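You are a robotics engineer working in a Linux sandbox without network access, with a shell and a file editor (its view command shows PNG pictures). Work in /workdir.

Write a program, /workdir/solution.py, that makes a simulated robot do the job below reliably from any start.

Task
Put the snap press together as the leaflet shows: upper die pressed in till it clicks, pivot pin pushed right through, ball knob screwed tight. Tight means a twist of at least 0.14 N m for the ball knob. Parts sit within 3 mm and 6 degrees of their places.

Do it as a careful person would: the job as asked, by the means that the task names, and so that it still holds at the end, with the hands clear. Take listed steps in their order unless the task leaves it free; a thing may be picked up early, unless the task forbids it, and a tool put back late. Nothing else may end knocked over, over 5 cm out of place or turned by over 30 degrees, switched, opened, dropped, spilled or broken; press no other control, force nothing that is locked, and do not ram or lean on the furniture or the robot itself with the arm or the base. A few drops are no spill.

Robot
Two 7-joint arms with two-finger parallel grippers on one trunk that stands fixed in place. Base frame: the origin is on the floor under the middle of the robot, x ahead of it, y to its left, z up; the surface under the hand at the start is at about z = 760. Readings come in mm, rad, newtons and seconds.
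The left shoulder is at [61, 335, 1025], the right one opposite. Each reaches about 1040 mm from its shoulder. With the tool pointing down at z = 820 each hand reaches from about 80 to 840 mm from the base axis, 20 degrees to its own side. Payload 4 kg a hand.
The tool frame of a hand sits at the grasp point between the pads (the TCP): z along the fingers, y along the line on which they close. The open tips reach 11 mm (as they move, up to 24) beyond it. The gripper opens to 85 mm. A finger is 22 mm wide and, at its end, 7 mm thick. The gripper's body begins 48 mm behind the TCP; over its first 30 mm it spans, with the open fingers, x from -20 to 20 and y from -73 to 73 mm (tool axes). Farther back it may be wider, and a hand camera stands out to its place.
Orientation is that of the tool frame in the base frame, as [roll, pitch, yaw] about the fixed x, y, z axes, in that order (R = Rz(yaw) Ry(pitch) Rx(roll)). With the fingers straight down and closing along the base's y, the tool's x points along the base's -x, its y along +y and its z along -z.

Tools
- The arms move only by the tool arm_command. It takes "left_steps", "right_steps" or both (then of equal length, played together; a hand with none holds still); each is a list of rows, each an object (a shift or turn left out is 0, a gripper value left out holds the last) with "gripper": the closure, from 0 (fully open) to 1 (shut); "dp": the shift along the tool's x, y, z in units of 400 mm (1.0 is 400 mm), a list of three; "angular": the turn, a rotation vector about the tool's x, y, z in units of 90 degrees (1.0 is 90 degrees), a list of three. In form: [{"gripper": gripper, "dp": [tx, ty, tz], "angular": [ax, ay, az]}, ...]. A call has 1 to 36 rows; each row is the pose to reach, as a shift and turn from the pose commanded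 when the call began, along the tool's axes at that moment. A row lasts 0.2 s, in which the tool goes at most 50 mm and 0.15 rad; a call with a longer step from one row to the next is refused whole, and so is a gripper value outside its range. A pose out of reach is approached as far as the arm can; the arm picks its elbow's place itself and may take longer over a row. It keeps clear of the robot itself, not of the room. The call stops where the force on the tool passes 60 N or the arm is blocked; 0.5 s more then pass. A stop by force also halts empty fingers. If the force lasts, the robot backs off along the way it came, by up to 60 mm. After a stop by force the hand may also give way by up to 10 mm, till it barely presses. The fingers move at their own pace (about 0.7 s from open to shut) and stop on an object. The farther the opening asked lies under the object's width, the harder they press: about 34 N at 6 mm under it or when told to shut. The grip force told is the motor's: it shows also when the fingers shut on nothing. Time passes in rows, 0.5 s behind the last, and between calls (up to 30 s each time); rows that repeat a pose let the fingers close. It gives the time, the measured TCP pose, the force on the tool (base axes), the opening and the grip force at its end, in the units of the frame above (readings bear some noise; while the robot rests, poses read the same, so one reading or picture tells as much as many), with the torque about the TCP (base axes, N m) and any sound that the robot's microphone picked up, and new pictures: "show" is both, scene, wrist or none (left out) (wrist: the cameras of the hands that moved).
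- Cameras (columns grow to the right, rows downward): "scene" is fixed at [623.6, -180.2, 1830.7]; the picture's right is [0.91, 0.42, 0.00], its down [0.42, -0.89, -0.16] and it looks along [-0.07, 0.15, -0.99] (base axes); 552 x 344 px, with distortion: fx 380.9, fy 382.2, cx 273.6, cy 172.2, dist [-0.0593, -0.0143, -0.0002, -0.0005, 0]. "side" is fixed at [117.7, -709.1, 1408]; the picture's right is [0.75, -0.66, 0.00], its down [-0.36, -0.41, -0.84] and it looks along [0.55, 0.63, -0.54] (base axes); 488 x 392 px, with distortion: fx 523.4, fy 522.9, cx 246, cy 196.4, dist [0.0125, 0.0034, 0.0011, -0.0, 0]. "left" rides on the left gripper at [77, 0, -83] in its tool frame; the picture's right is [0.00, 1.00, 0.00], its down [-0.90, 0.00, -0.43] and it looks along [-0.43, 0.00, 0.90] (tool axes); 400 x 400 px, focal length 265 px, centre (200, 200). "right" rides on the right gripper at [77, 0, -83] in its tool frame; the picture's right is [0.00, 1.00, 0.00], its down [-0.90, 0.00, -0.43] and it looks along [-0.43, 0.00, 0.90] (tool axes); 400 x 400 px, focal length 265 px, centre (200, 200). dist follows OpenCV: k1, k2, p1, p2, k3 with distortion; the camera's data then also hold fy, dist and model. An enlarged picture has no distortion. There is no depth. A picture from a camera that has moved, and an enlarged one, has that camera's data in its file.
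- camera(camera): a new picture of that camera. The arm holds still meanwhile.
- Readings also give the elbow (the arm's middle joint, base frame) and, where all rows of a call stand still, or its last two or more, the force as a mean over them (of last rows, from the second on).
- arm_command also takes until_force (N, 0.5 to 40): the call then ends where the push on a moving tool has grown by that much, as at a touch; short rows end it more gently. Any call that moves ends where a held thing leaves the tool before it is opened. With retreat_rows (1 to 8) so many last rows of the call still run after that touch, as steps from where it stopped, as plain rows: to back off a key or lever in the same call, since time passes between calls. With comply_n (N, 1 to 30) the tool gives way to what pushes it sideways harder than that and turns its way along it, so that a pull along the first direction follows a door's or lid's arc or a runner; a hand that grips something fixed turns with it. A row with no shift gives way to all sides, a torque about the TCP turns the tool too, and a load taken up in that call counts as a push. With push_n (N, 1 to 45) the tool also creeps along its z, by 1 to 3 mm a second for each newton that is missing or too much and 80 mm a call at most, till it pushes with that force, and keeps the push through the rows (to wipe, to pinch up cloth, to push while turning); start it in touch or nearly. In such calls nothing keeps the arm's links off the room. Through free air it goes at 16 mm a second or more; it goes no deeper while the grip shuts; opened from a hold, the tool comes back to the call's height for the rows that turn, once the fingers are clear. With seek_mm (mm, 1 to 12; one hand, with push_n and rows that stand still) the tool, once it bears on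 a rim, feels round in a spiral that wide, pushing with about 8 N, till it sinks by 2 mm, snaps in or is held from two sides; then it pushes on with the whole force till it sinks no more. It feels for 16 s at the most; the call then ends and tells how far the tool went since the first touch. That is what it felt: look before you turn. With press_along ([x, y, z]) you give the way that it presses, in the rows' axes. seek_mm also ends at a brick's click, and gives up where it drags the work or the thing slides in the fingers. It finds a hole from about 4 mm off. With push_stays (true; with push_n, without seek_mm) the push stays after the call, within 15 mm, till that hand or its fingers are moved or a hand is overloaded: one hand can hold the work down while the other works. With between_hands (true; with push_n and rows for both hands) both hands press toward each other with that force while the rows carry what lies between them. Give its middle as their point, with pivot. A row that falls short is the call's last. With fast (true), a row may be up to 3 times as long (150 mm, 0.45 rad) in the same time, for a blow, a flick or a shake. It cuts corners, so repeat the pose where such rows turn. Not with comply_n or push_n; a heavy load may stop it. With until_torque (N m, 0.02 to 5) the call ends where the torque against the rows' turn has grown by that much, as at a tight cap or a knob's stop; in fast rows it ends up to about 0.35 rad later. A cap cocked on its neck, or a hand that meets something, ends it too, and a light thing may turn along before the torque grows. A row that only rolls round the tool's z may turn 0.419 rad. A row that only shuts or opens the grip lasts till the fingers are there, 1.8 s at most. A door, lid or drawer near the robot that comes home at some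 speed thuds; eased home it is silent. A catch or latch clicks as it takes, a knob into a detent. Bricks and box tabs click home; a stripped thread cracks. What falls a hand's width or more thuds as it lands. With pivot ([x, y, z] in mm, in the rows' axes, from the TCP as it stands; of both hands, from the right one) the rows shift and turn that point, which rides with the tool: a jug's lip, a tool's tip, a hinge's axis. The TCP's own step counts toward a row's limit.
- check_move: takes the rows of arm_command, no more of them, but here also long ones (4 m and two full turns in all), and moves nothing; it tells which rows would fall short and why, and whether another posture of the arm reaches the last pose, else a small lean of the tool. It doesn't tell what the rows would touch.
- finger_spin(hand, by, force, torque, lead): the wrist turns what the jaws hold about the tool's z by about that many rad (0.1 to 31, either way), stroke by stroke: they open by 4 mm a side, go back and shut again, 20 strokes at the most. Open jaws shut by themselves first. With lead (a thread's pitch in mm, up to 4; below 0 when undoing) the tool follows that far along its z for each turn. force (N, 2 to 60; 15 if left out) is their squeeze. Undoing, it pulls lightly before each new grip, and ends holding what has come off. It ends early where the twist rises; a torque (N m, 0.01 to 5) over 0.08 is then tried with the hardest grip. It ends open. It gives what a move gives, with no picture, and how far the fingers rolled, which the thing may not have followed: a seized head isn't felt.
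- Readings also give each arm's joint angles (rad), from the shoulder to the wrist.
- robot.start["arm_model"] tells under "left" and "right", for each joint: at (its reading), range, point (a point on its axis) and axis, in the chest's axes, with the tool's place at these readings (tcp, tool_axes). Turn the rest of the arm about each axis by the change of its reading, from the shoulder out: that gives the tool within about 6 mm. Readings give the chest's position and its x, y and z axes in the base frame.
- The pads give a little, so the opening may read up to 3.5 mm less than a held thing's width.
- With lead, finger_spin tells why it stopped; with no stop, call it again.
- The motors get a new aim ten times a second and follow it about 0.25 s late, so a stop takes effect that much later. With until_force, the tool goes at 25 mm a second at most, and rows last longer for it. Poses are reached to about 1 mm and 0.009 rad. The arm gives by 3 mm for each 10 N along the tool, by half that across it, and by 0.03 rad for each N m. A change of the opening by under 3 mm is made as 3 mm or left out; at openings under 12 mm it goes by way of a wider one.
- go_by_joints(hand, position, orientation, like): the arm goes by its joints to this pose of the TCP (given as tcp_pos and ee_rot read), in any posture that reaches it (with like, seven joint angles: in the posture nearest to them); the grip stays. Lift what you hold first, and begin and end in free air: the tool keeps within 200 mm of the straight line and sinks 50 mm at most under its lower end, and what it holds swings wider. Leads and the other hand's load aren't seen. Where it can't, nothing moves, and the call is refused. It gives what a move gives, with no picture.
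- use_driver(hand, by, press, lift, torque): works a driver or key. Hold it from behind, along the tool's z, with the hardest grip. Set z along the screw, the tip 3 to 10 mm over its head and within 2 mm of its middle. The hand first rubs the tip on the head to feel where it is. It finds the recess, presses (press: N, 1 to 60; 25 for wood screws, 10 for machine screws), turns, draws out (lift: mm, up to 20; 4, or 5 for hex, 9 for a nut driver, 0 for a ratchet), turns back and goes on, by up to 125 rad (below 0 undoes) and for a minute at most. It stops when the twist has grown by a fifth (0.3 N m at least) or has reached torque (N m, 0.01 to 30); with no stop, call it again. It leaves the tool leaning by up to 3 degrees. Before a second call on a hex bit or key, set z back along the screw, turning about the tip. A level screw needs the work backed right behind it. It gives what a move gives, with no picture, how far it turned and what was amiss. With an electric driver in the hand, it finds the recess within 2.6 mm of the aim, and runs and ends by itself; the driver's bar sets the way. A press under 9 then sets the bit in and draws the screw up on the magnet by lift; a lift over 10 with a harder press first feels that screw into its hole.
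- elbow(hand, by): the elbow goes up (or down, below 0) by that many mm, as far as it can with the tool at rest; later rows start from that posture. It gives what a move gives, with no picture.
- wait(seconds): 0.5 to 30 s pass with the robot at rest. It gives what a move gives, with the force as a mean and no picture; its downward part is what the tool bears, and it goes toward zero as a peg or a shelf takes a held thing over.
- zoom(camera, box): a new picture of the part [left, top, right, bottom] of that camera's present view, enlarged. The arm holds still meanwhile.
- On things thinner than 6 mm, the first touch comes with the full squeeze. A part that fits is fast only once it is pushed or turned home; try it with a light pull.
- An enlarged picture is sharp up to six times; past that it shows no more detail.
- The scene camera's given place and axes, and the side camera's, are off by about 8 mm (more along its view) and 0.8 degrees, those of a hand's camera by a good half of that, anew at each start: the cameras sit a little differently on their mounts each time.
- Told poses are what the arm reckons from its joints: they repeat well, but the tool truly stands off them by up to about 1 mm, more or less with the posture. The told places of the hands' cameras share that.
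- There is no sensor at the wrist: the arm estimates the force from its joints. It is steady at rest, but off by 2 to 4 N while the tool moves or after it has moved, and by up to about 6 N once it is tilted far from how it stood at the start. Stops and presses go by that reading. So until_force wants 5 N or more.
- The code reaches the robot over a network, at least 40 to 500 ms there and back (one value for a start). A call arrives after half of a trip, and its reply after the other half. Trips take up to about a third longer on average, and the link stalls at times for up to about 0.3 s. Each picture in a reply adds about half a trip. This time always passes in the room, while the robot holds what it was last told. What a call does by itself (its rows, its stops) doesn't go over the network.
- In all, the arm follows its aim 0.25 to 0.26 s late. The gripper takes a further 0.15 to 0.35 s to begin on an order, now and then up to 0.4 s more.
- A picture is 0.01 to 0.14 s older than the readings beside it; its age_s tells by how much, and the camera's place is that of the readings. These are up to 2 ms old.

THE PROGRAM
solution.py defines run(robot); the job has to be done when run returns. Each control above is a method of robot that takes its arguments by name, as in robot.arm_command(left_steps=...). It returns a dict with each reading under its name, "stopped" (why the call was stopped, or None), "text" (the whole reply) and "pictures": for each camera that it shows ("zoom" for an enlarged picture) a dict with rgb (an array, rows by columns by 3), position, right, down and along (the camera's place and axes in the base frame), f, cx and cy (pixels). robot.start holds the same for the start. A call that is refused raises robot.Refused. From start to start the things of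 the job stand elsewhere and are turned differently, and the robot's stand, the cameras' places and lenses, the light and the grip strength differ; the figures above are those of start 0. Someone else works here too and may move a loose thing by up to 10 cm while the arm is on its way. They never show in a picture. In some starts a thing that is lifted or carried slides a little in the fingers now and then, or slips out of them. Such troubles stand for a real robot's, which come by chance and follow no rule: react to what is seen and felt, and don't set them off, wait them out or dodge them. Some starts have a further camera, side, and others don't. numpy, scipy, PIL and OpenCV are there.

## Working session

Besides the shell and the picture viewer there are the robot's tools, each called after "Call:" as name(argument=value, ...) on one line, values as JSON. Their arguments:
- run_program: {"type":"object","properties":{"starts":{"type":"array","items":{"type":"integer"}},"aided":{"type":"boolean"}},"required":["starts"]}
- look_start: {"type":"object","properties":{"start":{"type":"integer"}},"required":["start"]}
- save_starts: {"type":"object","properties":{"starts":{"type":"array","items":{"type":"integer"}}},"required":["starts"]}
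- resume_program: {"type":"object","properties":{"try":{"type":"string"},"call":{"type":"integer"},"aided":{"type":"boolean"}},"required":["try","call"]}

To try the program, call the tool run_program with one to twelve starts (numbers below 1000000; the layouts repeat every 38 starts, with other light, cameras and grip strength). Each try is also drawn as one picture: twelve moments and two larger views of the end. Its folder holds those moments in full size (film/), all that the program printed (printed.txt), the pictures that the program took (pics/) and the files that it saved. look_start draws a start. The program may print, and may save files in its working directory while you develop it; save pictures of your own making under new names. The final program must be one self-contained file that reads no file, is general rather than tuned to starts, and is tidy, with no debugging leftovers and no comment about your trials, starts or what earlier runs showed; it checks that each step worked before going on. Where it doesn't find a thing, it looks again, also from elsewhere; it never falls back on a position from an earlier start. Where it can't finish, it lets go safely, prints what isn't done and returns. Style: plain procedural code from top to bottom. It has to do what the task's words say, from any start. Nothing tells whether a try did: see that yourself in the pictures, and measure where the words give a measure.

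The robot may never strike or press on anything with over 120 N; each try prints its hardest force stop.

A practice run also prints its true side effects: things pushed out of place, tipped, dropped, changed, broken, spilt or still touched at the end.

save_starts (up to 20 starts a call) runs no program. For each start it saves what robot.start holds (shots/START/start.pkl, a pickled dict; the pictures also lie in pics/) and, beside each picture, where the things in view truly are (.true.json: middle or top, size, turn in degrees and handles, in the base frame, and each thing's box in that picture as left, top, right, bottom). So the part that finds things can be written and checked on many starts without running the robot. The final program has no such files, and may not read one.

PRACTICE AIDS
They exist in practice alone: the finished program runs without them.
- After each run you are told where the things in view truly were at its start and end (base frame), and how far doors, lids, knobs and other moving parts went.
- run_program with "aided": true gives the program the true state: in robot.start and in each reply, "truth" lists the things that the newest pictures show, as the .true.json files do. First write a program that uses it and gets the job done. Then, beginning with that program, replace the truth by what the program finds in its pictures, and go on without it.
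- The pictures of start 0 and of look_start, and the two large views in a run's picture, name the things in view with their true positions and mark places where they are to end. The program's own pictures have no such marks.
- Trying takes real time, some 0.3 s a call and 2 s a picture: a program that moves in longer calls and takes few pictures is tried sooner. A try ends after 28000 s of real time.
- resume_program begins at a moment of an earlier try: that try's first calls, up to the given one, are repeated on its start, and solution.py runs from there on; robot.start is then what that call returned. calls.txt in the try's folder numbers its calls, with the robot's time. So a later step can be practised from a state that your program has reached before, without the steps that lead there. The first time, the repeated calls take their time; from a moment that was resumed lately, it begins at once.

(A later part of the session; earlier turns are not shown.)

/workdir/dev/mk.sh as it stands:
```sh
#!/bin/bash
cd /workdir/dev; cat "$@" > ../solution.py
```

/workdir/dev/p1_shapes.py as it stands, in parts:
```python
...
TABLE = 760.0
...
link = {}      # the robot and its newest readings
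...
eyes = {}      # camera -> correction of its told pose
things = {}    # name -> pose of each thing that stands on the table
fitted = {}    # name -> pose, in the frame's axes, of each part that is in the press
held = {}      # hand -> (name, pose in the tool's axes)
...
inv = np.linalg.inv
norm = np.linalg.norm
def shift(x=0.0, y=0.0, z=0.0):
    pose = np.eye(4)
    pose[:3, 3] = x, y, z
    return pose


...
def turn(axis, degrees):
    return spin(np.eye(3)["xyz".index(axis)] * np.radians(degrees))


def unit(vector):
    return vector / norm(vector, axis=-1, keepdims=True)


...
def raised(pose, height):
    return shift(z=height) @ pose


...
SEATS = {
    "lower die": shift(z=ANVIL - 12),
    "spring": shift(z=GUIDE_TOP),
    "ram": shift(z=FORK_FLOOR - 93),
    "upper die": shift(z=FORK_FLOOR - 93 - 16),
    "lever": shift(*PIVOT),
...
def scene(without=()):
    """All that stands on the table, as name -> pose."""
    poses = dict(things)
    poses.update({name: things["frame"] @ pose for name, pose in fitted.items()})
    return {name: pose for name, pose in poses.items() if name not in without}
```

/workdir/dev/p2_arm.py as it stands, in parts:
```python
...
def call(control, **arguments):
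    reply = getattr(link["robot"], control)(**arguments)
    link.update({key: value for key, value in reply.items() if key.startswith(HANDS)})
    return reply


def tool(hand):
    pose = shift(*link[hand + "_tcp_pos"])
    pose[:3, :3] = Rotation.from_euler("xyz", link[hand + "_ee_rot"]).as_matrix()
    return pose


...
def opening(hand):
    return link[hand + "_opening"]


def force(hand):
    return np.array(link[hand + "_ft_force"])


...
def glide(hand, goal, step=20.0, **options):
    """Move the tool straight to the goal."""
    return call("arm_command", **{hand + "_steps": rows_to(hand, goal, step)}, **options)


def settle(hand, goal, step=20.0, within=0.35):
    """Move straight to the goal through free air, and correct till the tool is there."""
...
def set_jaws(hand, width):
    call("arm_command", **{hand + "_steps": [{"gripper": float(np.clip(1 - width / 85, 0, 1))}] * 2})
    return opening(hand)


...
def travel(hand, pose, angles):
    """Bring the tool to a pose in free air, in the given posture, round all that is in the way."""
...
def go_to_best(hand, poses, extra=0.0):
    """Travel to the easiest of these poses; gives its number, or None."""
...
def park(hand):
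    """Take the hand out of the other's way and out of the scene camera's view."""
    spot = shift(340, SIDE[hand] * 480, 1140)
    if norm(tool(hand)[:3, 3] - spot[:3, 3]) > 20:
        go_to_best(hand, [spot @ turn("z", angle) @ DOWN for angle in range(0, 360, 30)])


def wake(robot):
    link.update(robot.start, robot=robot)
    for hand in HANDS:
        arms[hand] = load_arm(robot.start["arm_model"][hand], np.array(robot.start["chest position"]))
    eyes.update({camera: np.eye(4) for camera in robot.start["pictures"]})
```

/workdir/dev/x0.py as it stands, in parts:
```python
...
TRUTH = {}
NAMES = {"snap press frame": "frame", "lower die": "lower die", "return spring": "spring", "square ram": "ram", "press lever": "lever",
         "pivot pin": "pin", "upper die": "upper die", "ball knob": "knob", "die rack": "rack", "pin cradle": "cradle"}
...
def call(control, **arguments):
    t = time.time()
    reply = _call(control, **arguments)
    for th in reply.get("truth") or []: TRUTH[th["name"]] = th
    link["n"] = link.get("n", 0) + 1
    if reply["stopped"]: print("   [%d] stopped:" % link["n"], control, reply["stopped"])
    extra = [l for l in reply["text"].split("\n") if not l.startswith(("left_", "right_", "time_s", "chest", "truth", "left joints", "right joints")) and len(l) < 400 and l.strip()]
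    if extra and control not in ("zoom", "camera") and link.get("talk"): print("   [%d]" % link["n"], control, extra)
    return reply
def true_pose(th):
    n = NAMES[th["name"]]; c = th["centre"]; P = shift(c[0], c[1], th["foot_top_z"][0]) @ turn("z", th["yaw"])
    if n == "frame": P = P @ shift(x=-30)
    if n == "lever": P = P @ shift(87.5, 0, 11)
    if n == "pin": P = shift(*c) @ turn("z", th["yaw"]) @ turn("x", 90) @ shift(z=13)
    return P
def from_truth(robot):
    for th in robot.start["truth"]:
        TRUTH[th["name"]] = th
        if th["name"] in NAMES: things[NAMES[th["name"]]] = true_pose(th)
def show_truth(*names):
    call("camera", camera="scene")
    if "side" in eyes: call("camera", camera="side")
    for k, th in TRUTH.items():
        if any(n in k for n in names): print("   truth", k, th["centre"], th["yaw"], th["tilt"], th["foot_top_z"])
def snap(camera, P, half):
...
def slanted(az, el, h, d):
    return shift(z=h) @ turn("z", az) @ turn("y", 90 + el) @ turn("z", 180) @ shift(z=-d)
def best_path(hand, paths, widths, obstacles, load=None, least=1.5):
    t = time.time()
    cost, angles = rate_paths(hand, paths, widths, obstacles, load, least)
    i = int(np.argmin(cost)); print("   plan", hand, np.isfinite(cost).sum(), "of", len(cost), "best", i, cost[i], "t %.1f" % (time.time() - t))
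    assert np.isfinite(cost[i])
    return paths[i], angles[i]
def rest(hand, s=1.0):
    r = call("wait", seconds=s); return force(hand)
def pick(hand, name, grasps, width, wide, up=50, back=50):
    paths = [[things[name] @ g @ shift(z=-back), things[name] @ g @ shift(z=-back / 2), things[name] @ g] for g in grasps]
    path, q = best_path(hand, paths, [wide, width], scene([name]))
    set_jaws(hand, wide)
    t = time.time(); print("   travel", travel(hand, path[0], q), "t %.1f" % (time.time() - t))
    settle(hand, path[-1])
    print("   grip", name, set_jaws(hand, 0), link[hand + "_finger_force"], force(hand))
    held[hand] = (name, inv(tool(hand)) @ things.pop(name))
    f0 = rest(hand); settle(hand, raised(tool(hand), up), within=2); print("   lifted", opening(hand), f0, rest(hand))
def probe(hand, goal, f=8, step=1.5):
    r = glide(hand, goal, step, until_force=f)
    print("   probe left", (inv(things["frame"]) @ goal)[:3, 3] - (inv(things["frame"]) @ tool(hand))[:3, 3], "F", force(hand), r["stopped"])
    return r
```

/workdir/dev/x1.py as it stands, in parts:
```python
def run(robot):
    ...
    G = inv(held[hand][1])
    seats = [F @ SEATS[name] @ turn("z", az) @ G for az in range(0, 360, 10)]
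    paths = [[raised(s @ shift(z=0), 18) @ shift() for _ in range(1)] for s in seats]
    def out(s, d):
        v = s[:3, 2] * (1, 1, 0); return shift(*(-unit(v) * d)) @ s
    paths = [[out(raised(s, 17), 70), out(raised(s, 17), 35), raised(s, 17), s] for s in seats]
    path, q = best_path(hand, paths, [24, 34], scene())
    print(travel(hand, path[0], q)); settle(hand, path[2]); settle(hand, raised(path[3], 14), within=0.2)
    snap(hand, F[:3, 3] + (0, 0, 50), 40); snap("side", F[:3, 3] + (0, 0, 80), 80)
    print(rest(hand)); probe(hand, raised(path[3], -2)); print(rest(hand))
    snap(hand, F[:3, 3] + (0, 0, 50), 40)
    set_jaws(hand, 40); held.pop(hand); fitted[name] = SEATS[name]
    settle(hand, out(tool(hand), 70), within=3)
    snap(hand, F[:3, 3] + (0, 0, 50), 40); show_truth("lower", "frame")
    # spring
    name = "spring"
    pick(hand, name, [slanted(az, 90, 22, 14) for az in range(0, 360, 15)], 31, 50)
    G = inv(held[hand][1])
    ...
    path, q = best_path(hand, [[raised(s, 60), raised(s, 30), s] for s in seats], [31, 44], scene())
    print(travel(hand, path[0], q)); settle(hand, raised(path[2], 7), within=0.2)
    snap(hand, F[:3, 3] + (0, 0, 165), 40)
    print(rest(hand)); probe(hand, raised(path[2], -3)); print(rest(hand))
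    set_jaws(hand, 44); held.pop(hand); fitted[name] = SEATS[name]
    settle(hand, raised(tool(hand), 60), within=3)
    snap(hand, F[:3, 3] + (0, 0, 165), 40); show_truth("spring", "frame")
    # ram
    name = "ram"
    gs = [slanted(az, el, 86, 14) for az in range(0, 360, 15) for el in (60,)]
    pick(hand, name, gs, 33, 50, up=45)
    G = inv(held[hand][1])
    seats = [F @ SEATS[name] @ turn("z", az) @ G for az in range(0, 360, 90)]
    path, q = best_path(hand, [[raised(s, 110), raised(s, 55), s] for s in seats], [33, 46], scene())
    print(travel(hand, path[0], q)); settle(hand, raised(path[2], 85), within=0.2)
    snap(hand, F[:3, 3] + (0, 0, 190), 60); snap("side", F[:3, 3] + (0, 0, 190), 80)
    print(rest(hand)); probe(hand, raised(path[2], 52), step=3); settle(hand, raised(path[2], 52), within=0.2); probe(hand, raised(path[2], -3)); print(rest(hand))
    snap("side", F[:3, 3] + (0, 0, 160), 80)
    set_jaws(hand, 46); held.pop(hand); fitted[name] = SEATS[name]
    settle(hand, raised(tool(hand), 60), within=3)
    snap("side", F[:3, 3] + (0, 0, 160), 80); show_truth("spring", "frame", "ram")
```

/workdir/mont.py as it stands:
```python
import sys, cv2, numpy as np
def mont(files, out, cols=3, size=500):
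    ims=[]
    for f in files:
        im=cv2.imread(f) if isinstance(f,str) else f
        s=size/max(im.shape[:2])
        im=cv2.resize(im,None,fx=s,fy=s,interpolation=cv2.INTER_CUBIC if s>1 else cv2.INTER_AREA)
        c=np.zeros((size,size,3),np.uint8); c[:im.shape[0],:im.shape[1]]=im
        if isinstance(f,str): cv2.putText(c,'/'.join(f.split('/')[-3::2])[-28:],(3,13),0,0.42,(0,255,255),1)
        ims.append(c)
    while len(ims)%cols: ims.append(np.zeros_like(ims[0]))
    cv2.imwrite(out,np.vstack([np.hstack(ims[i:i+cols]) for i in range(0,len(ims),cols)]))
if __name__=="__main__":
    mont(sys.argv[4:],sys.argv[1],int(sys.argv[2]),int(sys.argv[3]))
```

View /workdir/pics/m.png

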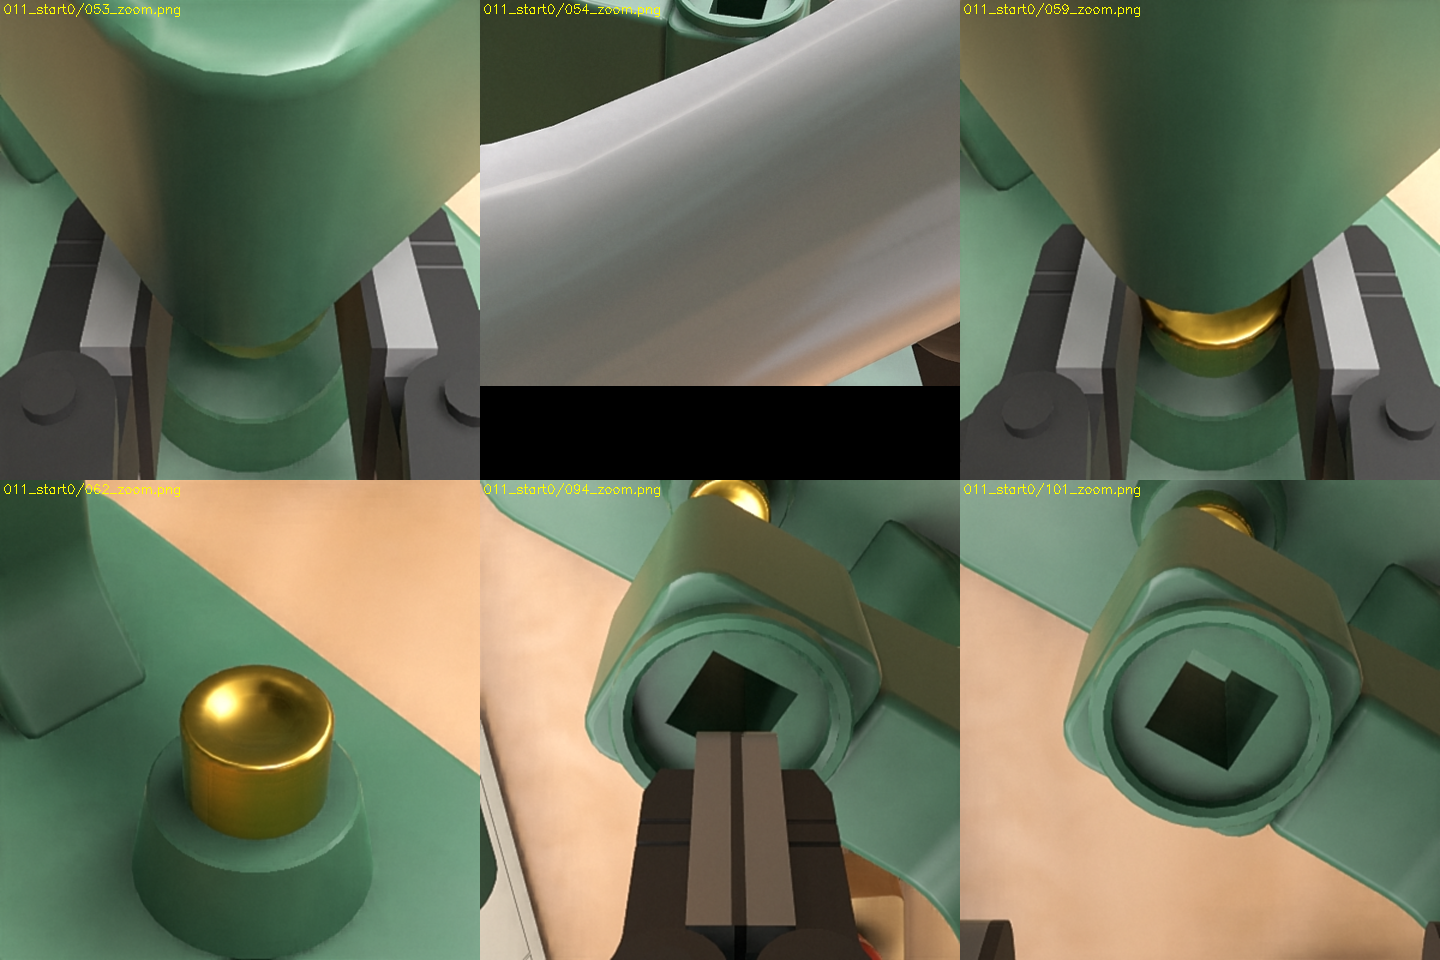

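```bash
cd /workdir; python3 - <<'E'
s=open('dev/x0.py').read()
a=s.index("def pick("); b=s.index("def probe(")
s=s[:a]+'''def refresh(hand, name):
    call("camera", camera="scene"); call("camera", camera=hand)
    th = [t for k, t in TRUTH.items() if NAMES.get(k) == name][0]; P = true_pose(th)
    moved = norm(P[:3, 3] - things[name][:3, 3]) > 3
    things[name] = P
    return moved
def pick(hand, name, grasps, width, wide, up=50, back=50, without=()):
    for _ in range(3):
        paths = [[things[name] @ g @ shift(z=-back), things[name] @ g @ shift(z=-back / 2), things[name] @ g] for g in grasps]
        path, q = best_path(hand, paths, [wide, width], scene([name, *without]))
        set_jaws(hand, wide)
        t = time.time(); print("   travel", travel(hand, path[0], q), "t %.1f" % (time.time() - t))
        if not refresh(hand, name): break
    settle(hand, path[-1])
    print("   grip", name, set_jaws(hand, 0), link[hand + "_finger_force"], force(hand))
    held[hand] = (name, inv(tool(hand)) @ things.pop(name))
    f0 = rest(hand); settle(hand, raised(tool(hand), up), within=2); print("   lifted", opening(hand), f0, rest(hand))
def out(s, d):
    v = s[:3, 2] * (1, 1, 0); return shift(*(-unit(v) * d)) @ s
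'''+s[b:]
open('dev/x0.py','w').write(s)
s=open('dev/x1.py').read()
s=s.replace("slanted(az, el, 86, 14)","slanted(az, el, 90, 18)").replace("for el in (60,)","for el in (90,)").replace("[33, 46], scene())","[33, 46], scene(['spring']))")
s=s.replace('''    def out(s, d):
        v = s[:3, 2] * (1, 1, 0); return shift(*(-unit(v) * d)) @ s
''','')
s=s.replace('''    snap(hand, F[:3, 3] + (0, 0, 50), 40); snap("side", F[:3, 3] + (0, 0, 80), 80)\n''','').replace('''    snap(hand, F[:3, 3] + (0, 0, 50), 40)\n''','')
s=s.replace('''    name = "ram"
    gs = [slanted(az, el, 90, 18) for az in range(0, 360, 15) for el in (90,)]''','''    name = "ram"; hand = "right"
    gs = [slanted(az, el, 90, 18) for az in range(0, 360, 45) for el in (60,)]''')
s+='''    # press on the ram with shut fingers
    set_jaws(hand, 0)
    top = F @ shift(z=197)
    path, q = best_path(hand, [[top @ slanted(az, 90, 20, 24), top @ slanted(az, 90, 4, 24)] for az in range(0, 360, 30)], [0], scene())
    travel(hand, path[0], q); settle(hand, path[1]); print(rest(hand))
    for f in (6, 6, 8, 8):
        probe(hand, raised(path[1], -24), f); print(rest(hand)); show_truth("ram", "spring")
    snap("side", F[:3, 3] + (0, 0, 160), 80)
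    settle(hand, raised(path[0], 20)); show_truth("ram", "spring", "frame")
'''
open('dev/x1.py','w').write(s)
E
dev/mk.sh p1_shapes.py p2_arm.py x0.py x1.py
```

```text
(no output)
```

Call:
run_program(starts=[0], aided=true)

```text
start 0: the program ran to its end; ended at 206 s after 153 calls; force stops 0; side effects: none; picture: runs/012_start0/film.png
truly, at the start (base frame, mm): snap press frame middle [634.0, -166.0, 872.0], turned 126.0 degrees; lower die middle [656.0, 89.0, 775.0], turned 101.0 degrees; return spring middle [482.0, -17.0, 776.0], turned -118.0 degrees; square ram middle [718.0, 97.0, 812.0], turned -108.0 degrees; press lever middle [468.0, -221.0, 785.0], turned -88.0 degrees; pivot pin middle [651.0, -334.0, 778.0], turned -131.0 degrees; upper die middle [579.0, 84.0, 772.0], turned -133.0 degrees; ball knob middle [690.0, 11.0, 804.0], turned -108.0 degrees; lever rest middle [469.0, -238.0, 768.0], turned -88.0 degrees; die rack middle [704.0, 54.0, 779.0], turned -108.0 degrees; pin cradle middle [657.0, -340.0, 769.0], turned -131.0 degrees
truly, at the end (base frame, mm): snap press frame middle [634.0, -166.0, 872.0], turned 126.0 degrees; lower die middle [651.0, -191.0, 801.0], turned -156.0 degrees; return spring middle [843.0, -296.0, 776.0], turned -119.0 degrees; square ram middle [819.0, -283.0, 775.0], turned -120.0 degrees; press lever middle [468.0, -221.0, 785.0], turned -88.0 degrees; pivot pin middle [651.0, -334.0, 778.0], turned -131.0 degrees; upper die middle [579.0, 84.0, 772.0], turned -133.0 degrees; ball knob middle [690.0, 11.0, 804.0], turned -108.0 degrees; pin cradle middle [657.0, -340.0, 769.0], turned -131.0 degrees; lever rest middle [469.0, -238.0, 768.0], turned -88.0 degrees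; snap press leaflet middle [910.0, -50.0, 893.0], turned -108.0 degrees; die rack middle [704.0, 54.0, 779.0], turned -108.0 degrees
 [  0.5    0.62 -18.5 ] F [-1.5 -0.3 -0.1] stopped in row 9 (right hand): the force on the tool changed by as much as was asked; the commanded pose now lies on the row's line, as far along as the tool got
   [114] stopped: arm_command stopped in row 6 (right hand): the force on the tool changed by as much as was asked; the commanded pose now lies on the row's line, as far along as the tool got
   [114] arm_command ["stopped in row 6 (right hand): the force on the tool changed by as much as was asked; the commanded pose now lies on the row's line, as far along as the tool got"]
   probe left [  0.15  -0.36 -52.8 ] F [-1.9 -0.4  0.3] stopped in row 6 (right hand): the force on the tool changed by as much as was asked; the commanded pose now lies on the row's line, as far along as the tool got
[-1.4 -1.2  0.8]
   [117] arm_command ['heard: thud, thud']
   truth snap press frame [634.0, -166.0, 872.0] 126.0 0 [760.0, 983.0]
   truth return spring [843.0, -296.0, 776.0] -119.0 90 [756.0, 795.0]
   truth square ram [819.0, -283.0, 775.0] -120.0 92 [754.0, 796.0]
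   plan right 12 of 12 best 4 0.6128913182891318 t 0.0
[-1.3  0.2  0.8]
   probe left [ 0.36 -0.01  0.4 ] F [-1.2 -1.   0.6] None
[-1.1 -0.7  0.3]
   truth snap press frame [634.0, -166.0, 872.0] 126.0 0 [760.0, 983.0]
   truth return spring [843.0, -296.0, 776.0] -119.0 90 [756.0, 795.0]
   truth square ram [819.0, -283.0, 775.0] -120.0 92 [754.0, 796.0]
   probe left [ 0.13 -0.34 -0.4 ] F [-1.8 -0.7  0.1] None
[-2.  -0.7  0. ]
   truth snap press frame [634.0, -166.0, 872.0] 126.0 0 [760.0, 983.0]
   truth return spring [843.0, -296.0, 776.0] -119.0 90 [756.0, 795.0]
   truth square ram [819.0, -283.0, 775.0] -120.0 92 [754.0, 796.0]
   probe left [ 0.09 -0.56  0.5 ] F [-0.4 -1.3 -0.5] None
[-0.5 -1.3 -0.5]
   truth snap press frame [634.0, -166.0, 872.0] 126.0 0 [760.0, 983.0]
   truth return spring [843.0, -296.0, 776.0] -119.0 90 [756.0, 795.0]
   truth square ram [819.0, -283.0, 775.0] -120.0 92 [754.0, 796.0]
   probe left [-0.41  0.29  0.6 ] F [-1.2 -1.5 -0.2] None
[-0.6 -1.8  0.1]
   truth snap press frame [634.0, -166.0, 872.0] 126.0 0 [760.0, 983.0]
   truth return spring [843.0, -296.0, 776.0] -119.0 90 [756.0, 795.0]
   truth square ram [819.0, -283.0, 775.0] -120.0 92 [754.0, 796.0]
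   truth snap press frame [634.0, -166.0, 872.0] 126.0 0 [760.0, 983.0]
   truth return spring [843.0, -296.0, 776.0] -119.0 90 [756.0, 795.0]
   truth square ram [819.0, -283.0, 775.0] -120.0 92 [754.0, 796.0]
```

```bash
cd /workdir; cut -c1-170 runs/012_start0/printed.txt | head -40; python3 mont.py pics/m.png 3 480 runs/012_start0/pics/*zoom.png
```

```text
[[  -0.59   -0.81    0.    651.2 ]
 [   0.81   -0.59    0.   -190.9 ]
 [   0.      0.      1.    760.  ]
 [   0.      0.      0.      1.  ]]
park [ 339.9  480.5 1140.3] [-0.5   0.01  0.    1.55 -0.    1.58  2.59] 2.242990493774414
park [ 339.9 -479.8 1139.7] [-1.74  0.16 -1.43  1.52  0.15  1.59  2.42] 3.0552663803100586
   plan right 8 of 36 best 24 0.02747917091504174 t 0.0
   travel True t 10.6
   grip lower die 23.6 33.8 [-2.   0.9 -2.3]
   lifted 23.6 [-2.   1.  -2.6] [-1.2  1.1 -4.1]
   plan right 8 of 36 best 8 1.2869347121779997 t 0.0
True
[-0.1  1.1 -1. ]
   probe left [ 0.63 -0.34 -1.  ] F [-0.1  0.2  1.9] None
[-0.3  0.   2.2]
   truth snap press frame [634.0, -166.0, 872.0] 126.0 0 [760.0, 983.0]
   truth lower die [651.0, -191.0, 801.0] -156.0 0 [785.0, 816.0]
   plan right 24 of 24 best 2 0.04000582673866019 t 0.0
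   travel True t 11.4
   grip spring 30.4 34.1 [-0.3 -0.8  0. ]
   lifted 30.4 [-0.2 -0.7 -0.2] [-1.4 -0.5 -1.4]
   plan right 24 of 24 best 23 0.09010357545056982 t 0.0
True
[ 0.4 -1.2 -0.3]
   probe left [-0.41 -0.1  -4.  ] F [-2.1 -0.5  6.5] None
[-2.2 -0.6  6.4]
   truth snap press frame [634.0, -166.0, 872.0] 126.0 0 [760.0, 983.0]
   truth return spring [652.0, -191.0, 928.0] 111.0 0 [912.0, 944.0]
   plan right 3 of 8 best 4 0.03407388480565746 t 0.0
   travel True t 3.8
   grip ram 32.8 33.8 [ 0.8 -1.4 -0.9]
   lifted 32.8 [ 0.6 -1.2 -0.9] [-0.6  0.2 -3.2]
   plan right 2 of 4 best 0 0.13787106711217897 t 0.0
True
[ 0.3  1.  -3.2]
   [108] stopped: arm_command stopped in row 9 (right hand): the force on the tool changed by as much as was asked; the commanded pose now lies on the row's line, as far 
   [108] arm_command ["stopped in row 9 (right hand): the force on the tool changed by as much as was asked; the commanded pose now lies on the row's line, as far along a
   probe left [  0.5    0.62 -18.5 ] F [-1.5 -0.3 -0.1] stopped in row 9 (right hand): the force on the tool changed by as much as was asked; the commanded pose now lies 
   [114] stopped: arm_command stopped in row 6 (right hand): the force on the tool changed by as much as was asked; the commanded pose now lies on the row's line, as far 
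   [114] arm_command ["stopped in row 6 (right hand): the force on the tool changed by as much as was asked; the commanded pose now lies on the row's line, as far along a
```

View /workdir/pics/m.png

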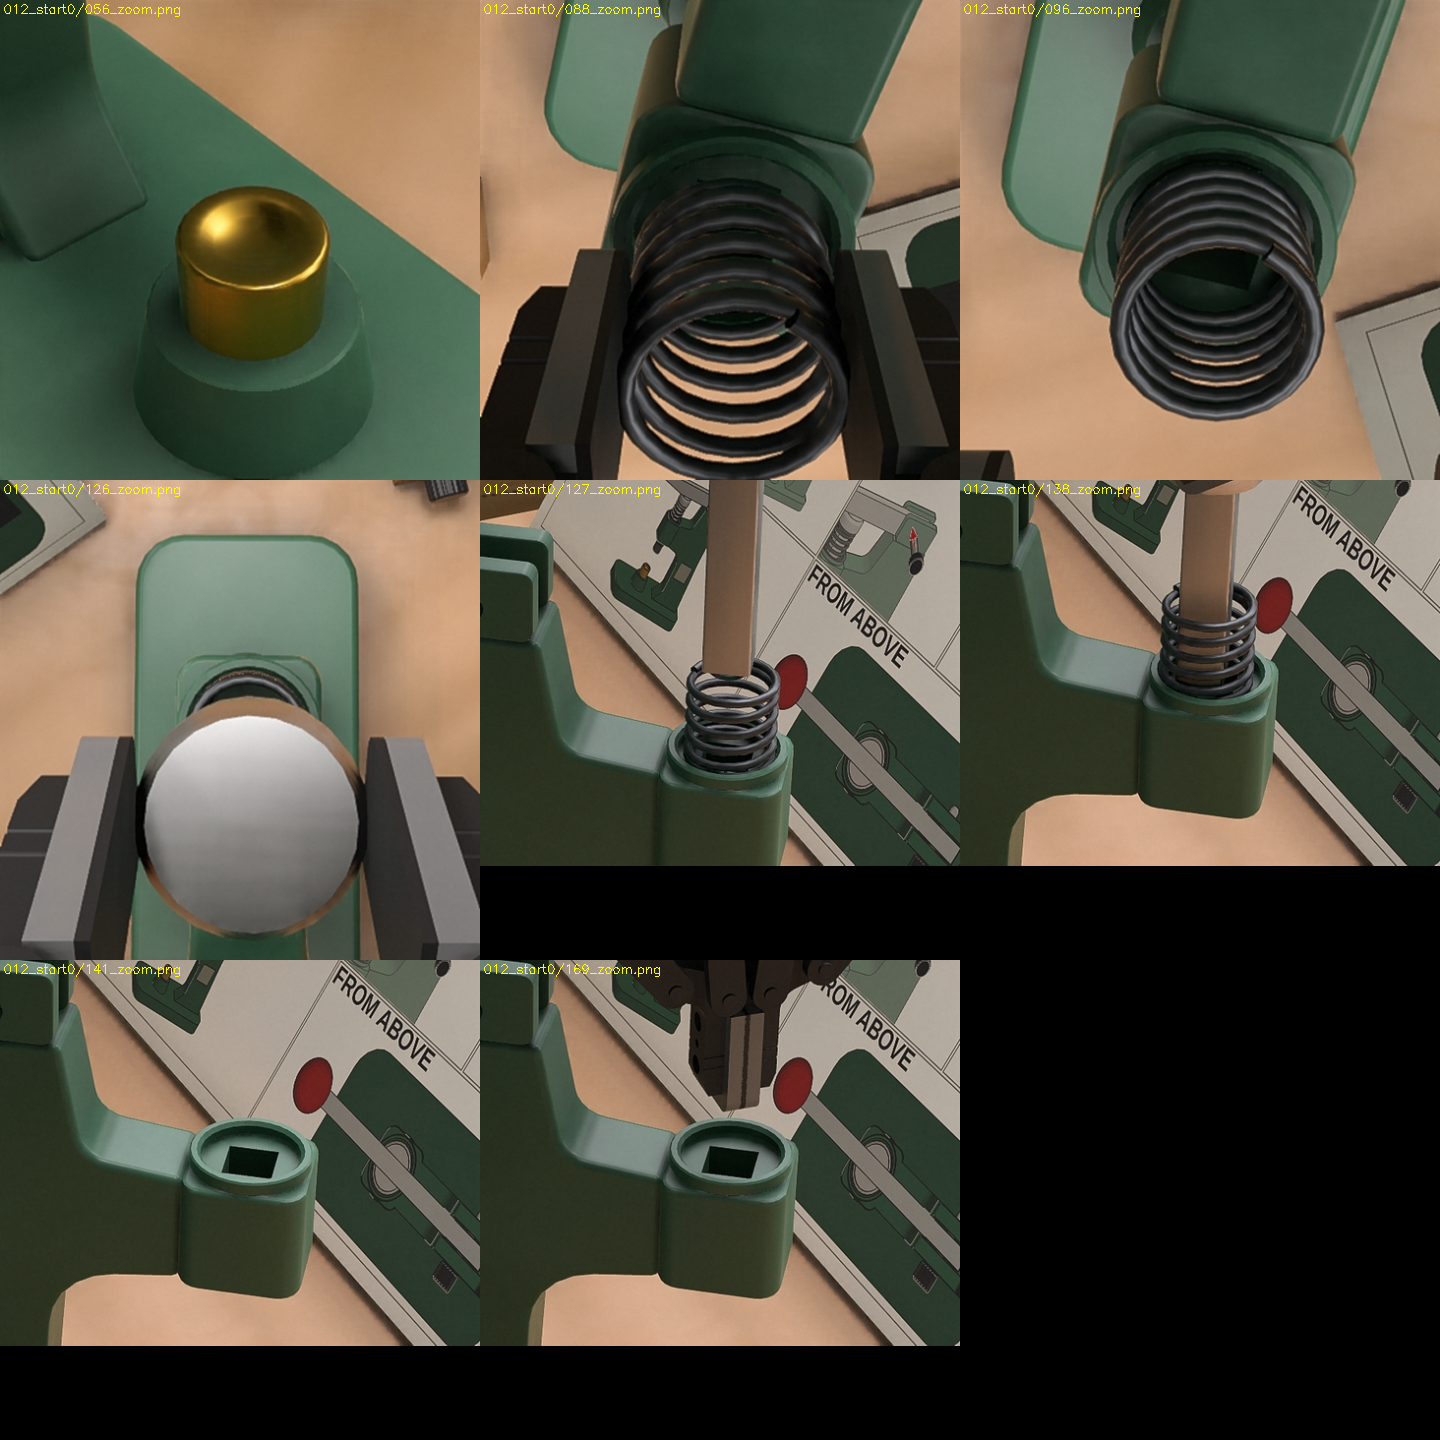

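```bash
cd /workdir; sed -n 100,116p runs/012_start0/calls.txt; python3 - <<'E'
import pickle
s=pickle.load(open('shots/0/start.pkl','rb'))
import numpy as np
def plain(v):
    if isinstance(v,dict): return {k:plain(x) for k,x in v.items()}
    return np.array(v).tolist()
open('dev/xm.py','w').write("\nARM0 = %r\nCHEST0 = %r\nSIDE0 = %r\n"%(plain(s['arm_model']),plain(s['chest position']),plain({k:v for k,v in s['pictures']['side'].items() if k not in('rgb','model')})))
E
cat >> dev/xm.py <<'E'
def resume(robot, **cams):
    print(sorted(robot.start.keys()))
    robot.start.setdefault("arm_model", ARM0); robot.start.setdefault("chest position", CHEST0)
    robot.start["pictures"] = {}
    wake(robot)
    for c in ("scene", "side"):
        robot.start["pictures"][c] = call("camera", camera=c)["pictures"][c]; eyes[c] = np.eye(4)
    robot.start["truth"] = list(TRUTH.values()); from_truth(robot)
    things["leaflet"] = shift(910, -50, TABLE) @ turn("z", -108)
    things["frame"] = shift(651.2, -190.9, TABLE) @ turn("z", 125.85)
    link["talk"] = 1
def seek(hand, way, push, mm):
    r = call("arm_command", **{hand + "_steps": [{"dp": [0, 0, 0]}] * 3}, push_n=push, seek_mm=mm, press_along=list(tool(hand)[:3, :3].T @ np.array(way, float)))
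    print("   seek ->", (inv(things["frame"]) @ tool(hand))[:3, 3], force(hand)); return r
E
cat > dev/x2.py <<'E'
def run(robot):
    resume(robot); F = things["frame"]; hand = "right"
    for n in ("lower die", "spring"): things.pop(n, 0); fitted[n] = SEATS[n]
    things.pop("ram", 0)
    show_truth("ram")
    print((inv(F) @ tool(hand)))
    start = tool(hand); seat = raised(start, -85)
    held[hand] = ("ram", inv(seat) @ F @ SEATS["ram"])
    settle(hand, raised(seat, 53), step=3, within=0.3); print(rest(hand)); show_truth("ram", "spring")
    seek(hand, (0, 0, -1), 10, 3); show_truth("ram", "spring", "frame")
    if tool(hand)[2, 3] > seat[2, 3] + 45: return
    snap("side", F[:3, 3] + (0, 0, 160), 80)
    goal = raised(tool(hand), seat[2, 3] - 3 - tool(hand)[2, 3])
    for _ in range(3):
        probe(hand, goal, 10); print(rest(hand))
        if tool(hand)[2, 3] < seat[2, 3] + 2: break
    show_truth("ram", "spring", "frame")
    set_jaws(hand, 46); held.pop(hand); fitted["ram"] = SEATS["ram"]
    settle(hand, raised(tool(hand), 60), within=3)
    snap("side", F[:3, 3] + (0, 0, 160), 80); show_truth("spring", "frame", "ram")
    set_jaws(hand, 0)
    top = F @ shift(z=197)
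    path, q = best_path(hand, [[top @ slanted(az, 90, 20, 24), top @ slanted(az, 90, 4, 24)] for az in range(0, 360, 30)], [0], scene())
    travel(hand, path[0], q); settle(hand, path[1]); print(rest(hand))
    for f in (8, 8, 10, 10):
        probe(hand, raised(path[1], -24), f); print(rest(hand)); show_truth("ram", "spring")
    snap("side", F[:3, 3] + (0, 0, 160), 80)
    settle(hand, raised(path[0], 20)); show_truth("ram", "spring", "frame")
E
dev/mk.sh p1_shapes.py p2_arm.py x0.py xm.py x2.py
```

```text
100 155.9 s arm_command
101 156.7 s arm_command
102 157.5 s arm_command
103 158.3 s arm_command
104 159.1 s arm_command
105 159.2 s zoom
106 159.3 s zoom
107 161.0 s wait
108 163.3 s arm_command
109 164.8 s arm_command
110 166.4 s arm_command
111 167.2 s arm_command
112 168.0 s arm_command
113 168.8 s arm_command
114 170.6 s arm_command
115 172.2 s wait
116 172.2 s zoom
```

Call:
resume_program(try="runs/012_start0", call=104, aided=true)

```text
start 0: the program ran to its end; ended at 185 s after 15 calls; force stops 0; side effects: press ram is still touched; picture: runs/013_start0/film.png
truly, at the start (base frame, mm): snap press frame middle [634.0, -166.0, 872.0], turned 126.0 degrees; lower die middle [656.0, 89.0, 775.0], turned 101.0 degrees; return spring middle [482.0, -17.0, 776.0], turned -118.0 degrees; square ram middle [718.0, 97.0, 812.0], turned -108.0 degrees; press lever middle [468.0, -221.0, 785.0], turned -88.0 degrees; pivot pin middle [651.0, -334.0, 778.0], turned -131.0 degrees; upper die middle [579.0, 84.0, 772.0], turned -133.0 degrees; ball knob middle [690.0, 11.0, 804.0], turned -108.0 degrees; lever rest middle [469.0, -238.0, 768.0], turned -88.0 degrees; die rack middle [704.0, 54.0, 779.0], turned -108.0 degrees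; pin cradle middle [657.0, -340.0, 769.0], turned -131.0 degrees
truly, at the end (base frame, mm): snap press frame middle [634.0, -166.0, 872.0], turned 126.0 degrees; lower die middle [651.0, -191.0, 801.0], turned -156.0 degrees; return spring middle [651.0, -189.0, 928.0], turned 97.0 degrees; square ram middle [652.0, -188.0, 958.0], turned 127.0 degrees; press lever middle [468.0, -221.0, 785.0], turned -88.0 degrees; pivot pin middle [651.0, -334.0, 778.0], turned -131.0 degrees; upper die middle [579.0, 84.0, 772.0], turned -133.0 degrees; ball knob middle [690.0, 11.0, 804.0], turned -108.0 degrees; pin cradle middle [657.0, -340.0, 769.0], turned -131.0 degrees; lever rest middle [469.0, -238.0, 768.0], turned -88.0 degrees; snap press leaflet middle [910.0, -50.0, 893.0], turned -108.0 degrees; die rack middle [704.0, 54.0, 779.0], turned -108.0 degrees
['arm_model', 'chest axes', 'chest position', 'left_ee_rot', 'left_elbow', 'left_finger_force', 'left_ft_force', 'left_joint angles', 'left_opening', 'left_tcp_pos', 'left_wrist_torque', 'pictures', "right joints allow a turn about the tool's z of", 'right_ee_rot', 'right_elbow', 'right_finger_force', 'right_ft_force', 'right_joint angles', 'right_opening', 'right_tcp_pos', 'right_wrist_torque', 'stopped', 'text', 'time_s', 'truth']
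   truth snap press frame [634.0, -166.0, 872.0] 126.0 0 [760.0, 983.0]
   truth square ram [651.0, -189.0, 993.0] 128.0 179 [947.0, 1040.0]
[[ -0.87  -0.    -0.49   8.69]
 [  0.     1.    -0.    -0.61]
 [  0.49  -0.    -0.87 294.5 ]
 [  0.     0.     0.     1.  ]]
[-0.8  1.2 -2.8]
   truth snap press frame [634.0, -166.0, 872.0] 126.0 0 [760.0, 983.0]
   truth return spring [650.0, -190.0, 928.0] 104.0 0 [912.0, 944.0]
   truth square ram [650.0, -189.0, 961.0] 128.0 179 [914.0, 1008.0]
   [13] arm_command ['the right tool went since the first touch: [2.5, 0.3, -0.6]']
   seek -> [  7.12  -2.43 259.2 ] [-2.7  0.7  4. ]
   truth snap press frame [634.0, -166.0, 872.0] 126.0 0 [760.0, 983.0]
   truth return spring [651.0, -189.0, 928.0] 97.0 0 [912.0, 944.0]
   truth square ram [652.0, -188.0, 958.0] 127.0 178 [911.0, 1005.0]
```

```bash
cd /workdir; python3 - <<'E'
s=open('dev/x2.py').read()
a=s.index('    settle(hand, raised(seat, 53)'); b=s.index('    snap("side"')
s=s[:a]+'''    C = F @ shift(z=152)
    seat = F @ shift(-1.2, 0.7, 0) @ turn("z", -2) @ inv(F) @ seat
    for dx, dy in ((0, 0), (0.6, 0), (-0.6, 0), (0, -0.6), (0.6, -0.6), (-0.6, -0.6), (1.2, 0), (1.2, -0.6), (0, 0.6), (0.6, 0.6)):
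        s2 = F @ shift(dx, dy, 0) @ inv(F) @ seat
        settle(hand, raised(s2, 52), step=3, within=0.2); print(dx, dy, rest(hand)); probe(hand, raised(s2, 43), 6); show_truth("ram")
        if tool(hand)[2, 3] < seat[2, 3] + 45: break
    else: return
'''+s[b:]
open('dev/x2.py','w').write(s)
s=open('dev/x0.py').read()
s=s.replace('''    if reply["stopped"]: print("   [%d] stopped:" % link["n"], control, reply["stopped"])\n''','''    if reply["stopped"] and "as much as was asked" not in reply["stopped"]: print("   [%d] stopped:" % link["n"], control, reply["stopped"])\n''').replace('"left joints"','"stopped", "left joints"').replace('force(hand), r["stopped"])','force(hand), "touch" if r["stopped"] else "")')
open('dev/x0.py','w').write(s)
s=open('dev/xm.py').read()
s=s.replace("    print(sorted(robot.start.keys()))\n","")
open('dev/xm.py','w').write(s)
E
dev/mk.sh p1_shapes.py p2_arm.py x0.py xm.py x2.py
```

```text
(no output)
```

Call:
resume_program(try="runs/012_start0", call=104, aided=true)

```text
start 0: the program ran to its end; ended at 261 s after 106 calls; force stops 0; side effects: none; picture: runs/014_start0/film.png
truly, at the start (base frame, mm): snap press frame middle [634.0, -166.0, 872.0], turned 126.0 degrees; lower die middle [656.0, 89.0, 775.0], turned 101.0 degrees; return spring middle [482.0, -17.0, 776.0], turned -118.0 degrees; square ram middle [718.0, 97.0, 812.0], turned -108.0 degrees; press lever middle [468.0, -221.0, 785.0], turned -88.0 degrees; pivot pin middle [651.0, -334.0, 778.0], turned -131.0 degrees; upper die middle [579.0, 84.0, 772.0], turned -133.0 degrees; ball knob middle [690.0, 11.0, 804.0], turned -108.0 degrees; lever rest middle [469.0, -238.0, 768.0], turned -88.0 degrees; die rack middle [704.0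, 54.0, 779.0], turned -108.0 degrees; pin cradle middle [657.0, -340.0, 769.0], turned -131.0 degrees
truly, at the end (base frame, mm): snap press frame middle [634.0, -166.0, 872.0], turned 126.0 degrees; lower die middle [651.0, -191.0, 801.0], turned -156.0 degrees; return spring middle [652.0, -190.0, 928.0], turned 112.0 degrees; square ram middle [652.0, -190.0, 910.0], turned 126.0 degrees; press lever middle [468.0, -221.0, 785.0], turned -88.0 degrees; pivot pin middle [651.0, -334.0, 778.0], turned -131.0 degrees; upper die middle [579.0, 84.0, 772.0], turned -133.0 degrees; ball knob middle [690.0, 11.0, 804.0], turned -108.0 degrees; pin cradle middle [657.0, -340.0, 769.0], turned -131.0 degrees; lever rest middle [469.0, -238.0, 768.0], turned -88.0 degrees; snap press leaflet middle [910.0, -50.0, 893.0], turned -108.0 degrees; die rack middle [704.0, 54.0, 779.0], turned -108.0 degrees
 [-1.3 -0.4 -2.9]
   probe left [ 0.54 -0.3  -4.5 ] F [-0.7 -1.3  2.4] 
   truth snap press frame [634.0, -166.0, 872.0] 126.0 0 [760.0, 983.0]
   truth square ram [651.0, -190.0, 955.0] 126.0 179 [909.0, 1002.0]
-0.6 -0.6 [-0.8 -0.9 -3.4]
   probe left [-0.35 -0.04 -0.4 ] F [ 0.3  1.  -3.6] 
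   truth snap press frame [634.0, -166.0, 872.0] 126.0 0 [760.0, 983.0]
   truth square ram [652.0, -190.0, 951.0] 126.0 179 [905.0, 998.0]
   probe left [ 0.23  0.32 -5.5 ] F [-2.2  1.7 -0.7] touch
[-2.   1.6 -0.5]
   probe left [ 0.12  0.16 -5.4 ] F [-3.9  1.1  6.6] 
[-3.7  1.1  6.1]
   probe left [ 0.2  0.1 -5.4] F [-5.3  0.8 12.8] 
[-5.2  0.8 12.9]
   truth snap press frame [634.0, -166.0, 872.0] 126.0 0 [760.0, 983.0]
   truth return spring [652.0, -190.0, 928.0] 111.0 0 [912.0, 944.0]
   truth square ram [652.0, -190.0, 910.0] 126.0 180 [864.0, 957.0]
   truth snap press frame [634.0, -166.0, 872.0] 126.0 0 [760.0, 983.0]
   truth return spring [652.0, -190.0, 928.0] 111.0 0 [912.0, 944.0]
   truth square ram [652.0, -190.0, 910.0] 126.0 180 [864.0, 957.0]
   plan right 12 of 12 best 4 0.6128864850891816 t 0.0
[ 0.2  1.1 -0.7]
   probe left [ -0.49   0.35 -19.2 ] F [-0.3 -1.4  1. ] touch
[-0.2 -0.9  0.5]
   truth snap press frame [634.0, -166.0, 872.0] 126.0 0 [760.0, 983.0]
   truth return spring [652.0, -190.0, 928.0] 111.0 0 [912.0, 944.0]
   truth square ram [652.0, -190.0, 910.0] 126.0 180 [864.0, 957.0]
   probe left [ -0.56  -0.09 -19.2 ] F [-1.4 -0.4  1.2] touch
[-1.  -0.9  0.4]
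   truth snap press frame [634.0, -166.0, 872.0] 126.0 0 [760.0, 983.0]
   truth return spring [652.0, -190.0, 928.0] 111.0 0 [912.0, 944.0]
   truth square ram [652.0, -190.0, 910.0] 126.0 180 [864.0, 957.0]
   probe left [ -0.94   0.06 -19.3 ] F [-1.5 -0.4  1. ] touch
[-1.3 -0.3  0.6]
   truth snap press frame [634.0, -166.0, 872.0] 126.0 0 [760.0, 983.0]
   truth return spring [652.0, -190.0, 928.0] 112.0 0 [912.0, 944.0]
   truth square ram [652.0, -190.0, 910.0] 126.0 180 [864.0, 957.0]
   probe left [ -0.88   0.14 -19.3 ] F [-2.  -0.6  0.1] touch
[-2.  -0.3 -0.2]
   truth snap press frame [634.0, -166.0, 872.0] 126.0 0 [760.0, 983.0]
   truth return spring [652.0, -190.0, 928.0] 112.0 0 [912.0, 944.0]
   truth square ram [652.0, -190.0, 910.0] 126.0 180 [864.0, 957.0]
   truth snap press frame [634.0, -166.0, 872.0] 126.0 0 [760.0, 983.0]
   truth return spring [652.0, -190.0, 928.0] 112.0 0 [912.0, 944.0]
   truth square ram [652.0, -190.0, 910.0] 126.0 180 [864.0, 957.0]
```

```bash
cd /workdir; tail -3 runs/014_start0/calls.txt; cat > dev/x3.py <<'E'
def run(robot):
    resume(robot); F = things["frame"]
    for n in ("lower die", "spring", "ram"): things.pop(n, 0); fitted[n] = SEATS[n]
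    hand = "right"
    top = F @ shift(z=197)
    settle(hand, raised(tool(hand), TABLE + 197 + 26 - tool(hand)[2, 3]))
    call("arm_command", right_steps=[{"dp": [0, 0, 0]}] * 10, push_n=35); print((inv(F) @ tool(hand))[:3, 3], force(hand)); show_truth("ram", "spring")
    glide(hand, raised(tool(hand), 60)); set_jaws(hand, 40); park(hand)
    name = "upper die"
    pick("left", name, [slanted(az, 90, 17.2, 24) for az in range(0, 360, 15)], 7.6, 30)
    X = shift(480, 0, 900)
    GA = inv(held["left"][1])
    GB = slanted(90, 15, 3, 15)
    A = X @ slanted(90, 90, 17.2, 24)
    print(go_to_best("left", [A, A @ turn("z", 180)])); 
    X = tool("left") @ held["left"][1]; X[:3, :3] = np.eye(3)
    B = X @ GB
    print(go_to_best("right", [B @ shift(z=-70)]))
    snap("right", X[:3, 3] + (0, 0, 10), 40)
    print(settle("right", B, step=8), tool("right")[:3, 3] - B[:3, 3])
    snap("right", X[:3, 3] + (0, 0, 10), 40); snap("side", X[:3, 3], 60)
    print(set_jaws("right", 0), force("right"), force("left"))
    set_jaws("left", 30); held.pop("left"); held["right"] = (name, inv(tool("right")) @ X)
    settle("left", raised(tool("left"), 70), within=3); show_truth("upper"); print(X[:3, 3])
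    snap("right", X[:3, 3] + (0, 0, 10), 40)
    park("left")
    G = inv(held["right"][1])
    seats = [F @ SEATS[name] @ turn("z", az) @ G for az in range(0, 360, 10)]
    paths = [[out(raised(s, -13), 70), out(raised(s, -13), 35), raised(s, -13), s] for s in seats]
    path, q = best_path("right", paths, [22, 34], scene(), least=0.5)
    print(travel("right", path[0], q)); settle("right", path[2]); settle("right", raised(path[3], -11), within=0.2)
    show_truth("upper"); snap("side", F[:3, 3] + (0, 0, 100), 60)
    set_jaws("left", 0)
    def press(az, el, h): return top @ shift(z=h + 11 * np.cos(np.radians(el))) @ turn("z", az) @ shift(x=11 * np.sin(np.radians(el))) @ slanted(0, el, 0, 24)
    pp, q = best_path("left", [[press(az, el, 30), press(az, el, 3)] for az in range(0, 360, 15) for el in (30, 45, 60, 90)], [0], scene())
    print(travel("left", pp[0], q)); settle("left", pp[1]); print(pp[1])
    snap("left", top[:3, 3], 50); snap("side", F[:3, 3] + (0, 0, 150), 100)
    print(rest("right")); probe("right", raised(path[3], 0), 8, step=1); show_truth("upper", "ram"); print(rest("right"), force("left"))
    snap("side", F[:3, 3] + (0, 0, 150), 100)
    for _ in range(4):
        call("arm_command", right_steps=[{"dp": list(tool("right")[:3, :3].T @ (0, 0, k / 400))} for k in (1, 2, 3, 3, 3)])
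        print((inv(F) @ tool("right") @ held["right"][1])[:3, 3], force("right"), force("left")); show_truth("upper", "ram")
    snap("side", F[:3, 3] + (0, 0, 150), 100)
E
dev/mk.sh p1_shapes.py p2_arm.py x0.py xm.py x3.py
```

```text
208 261.1 s arm_command
209 261.2 s camera
210 261.4 s camera
```

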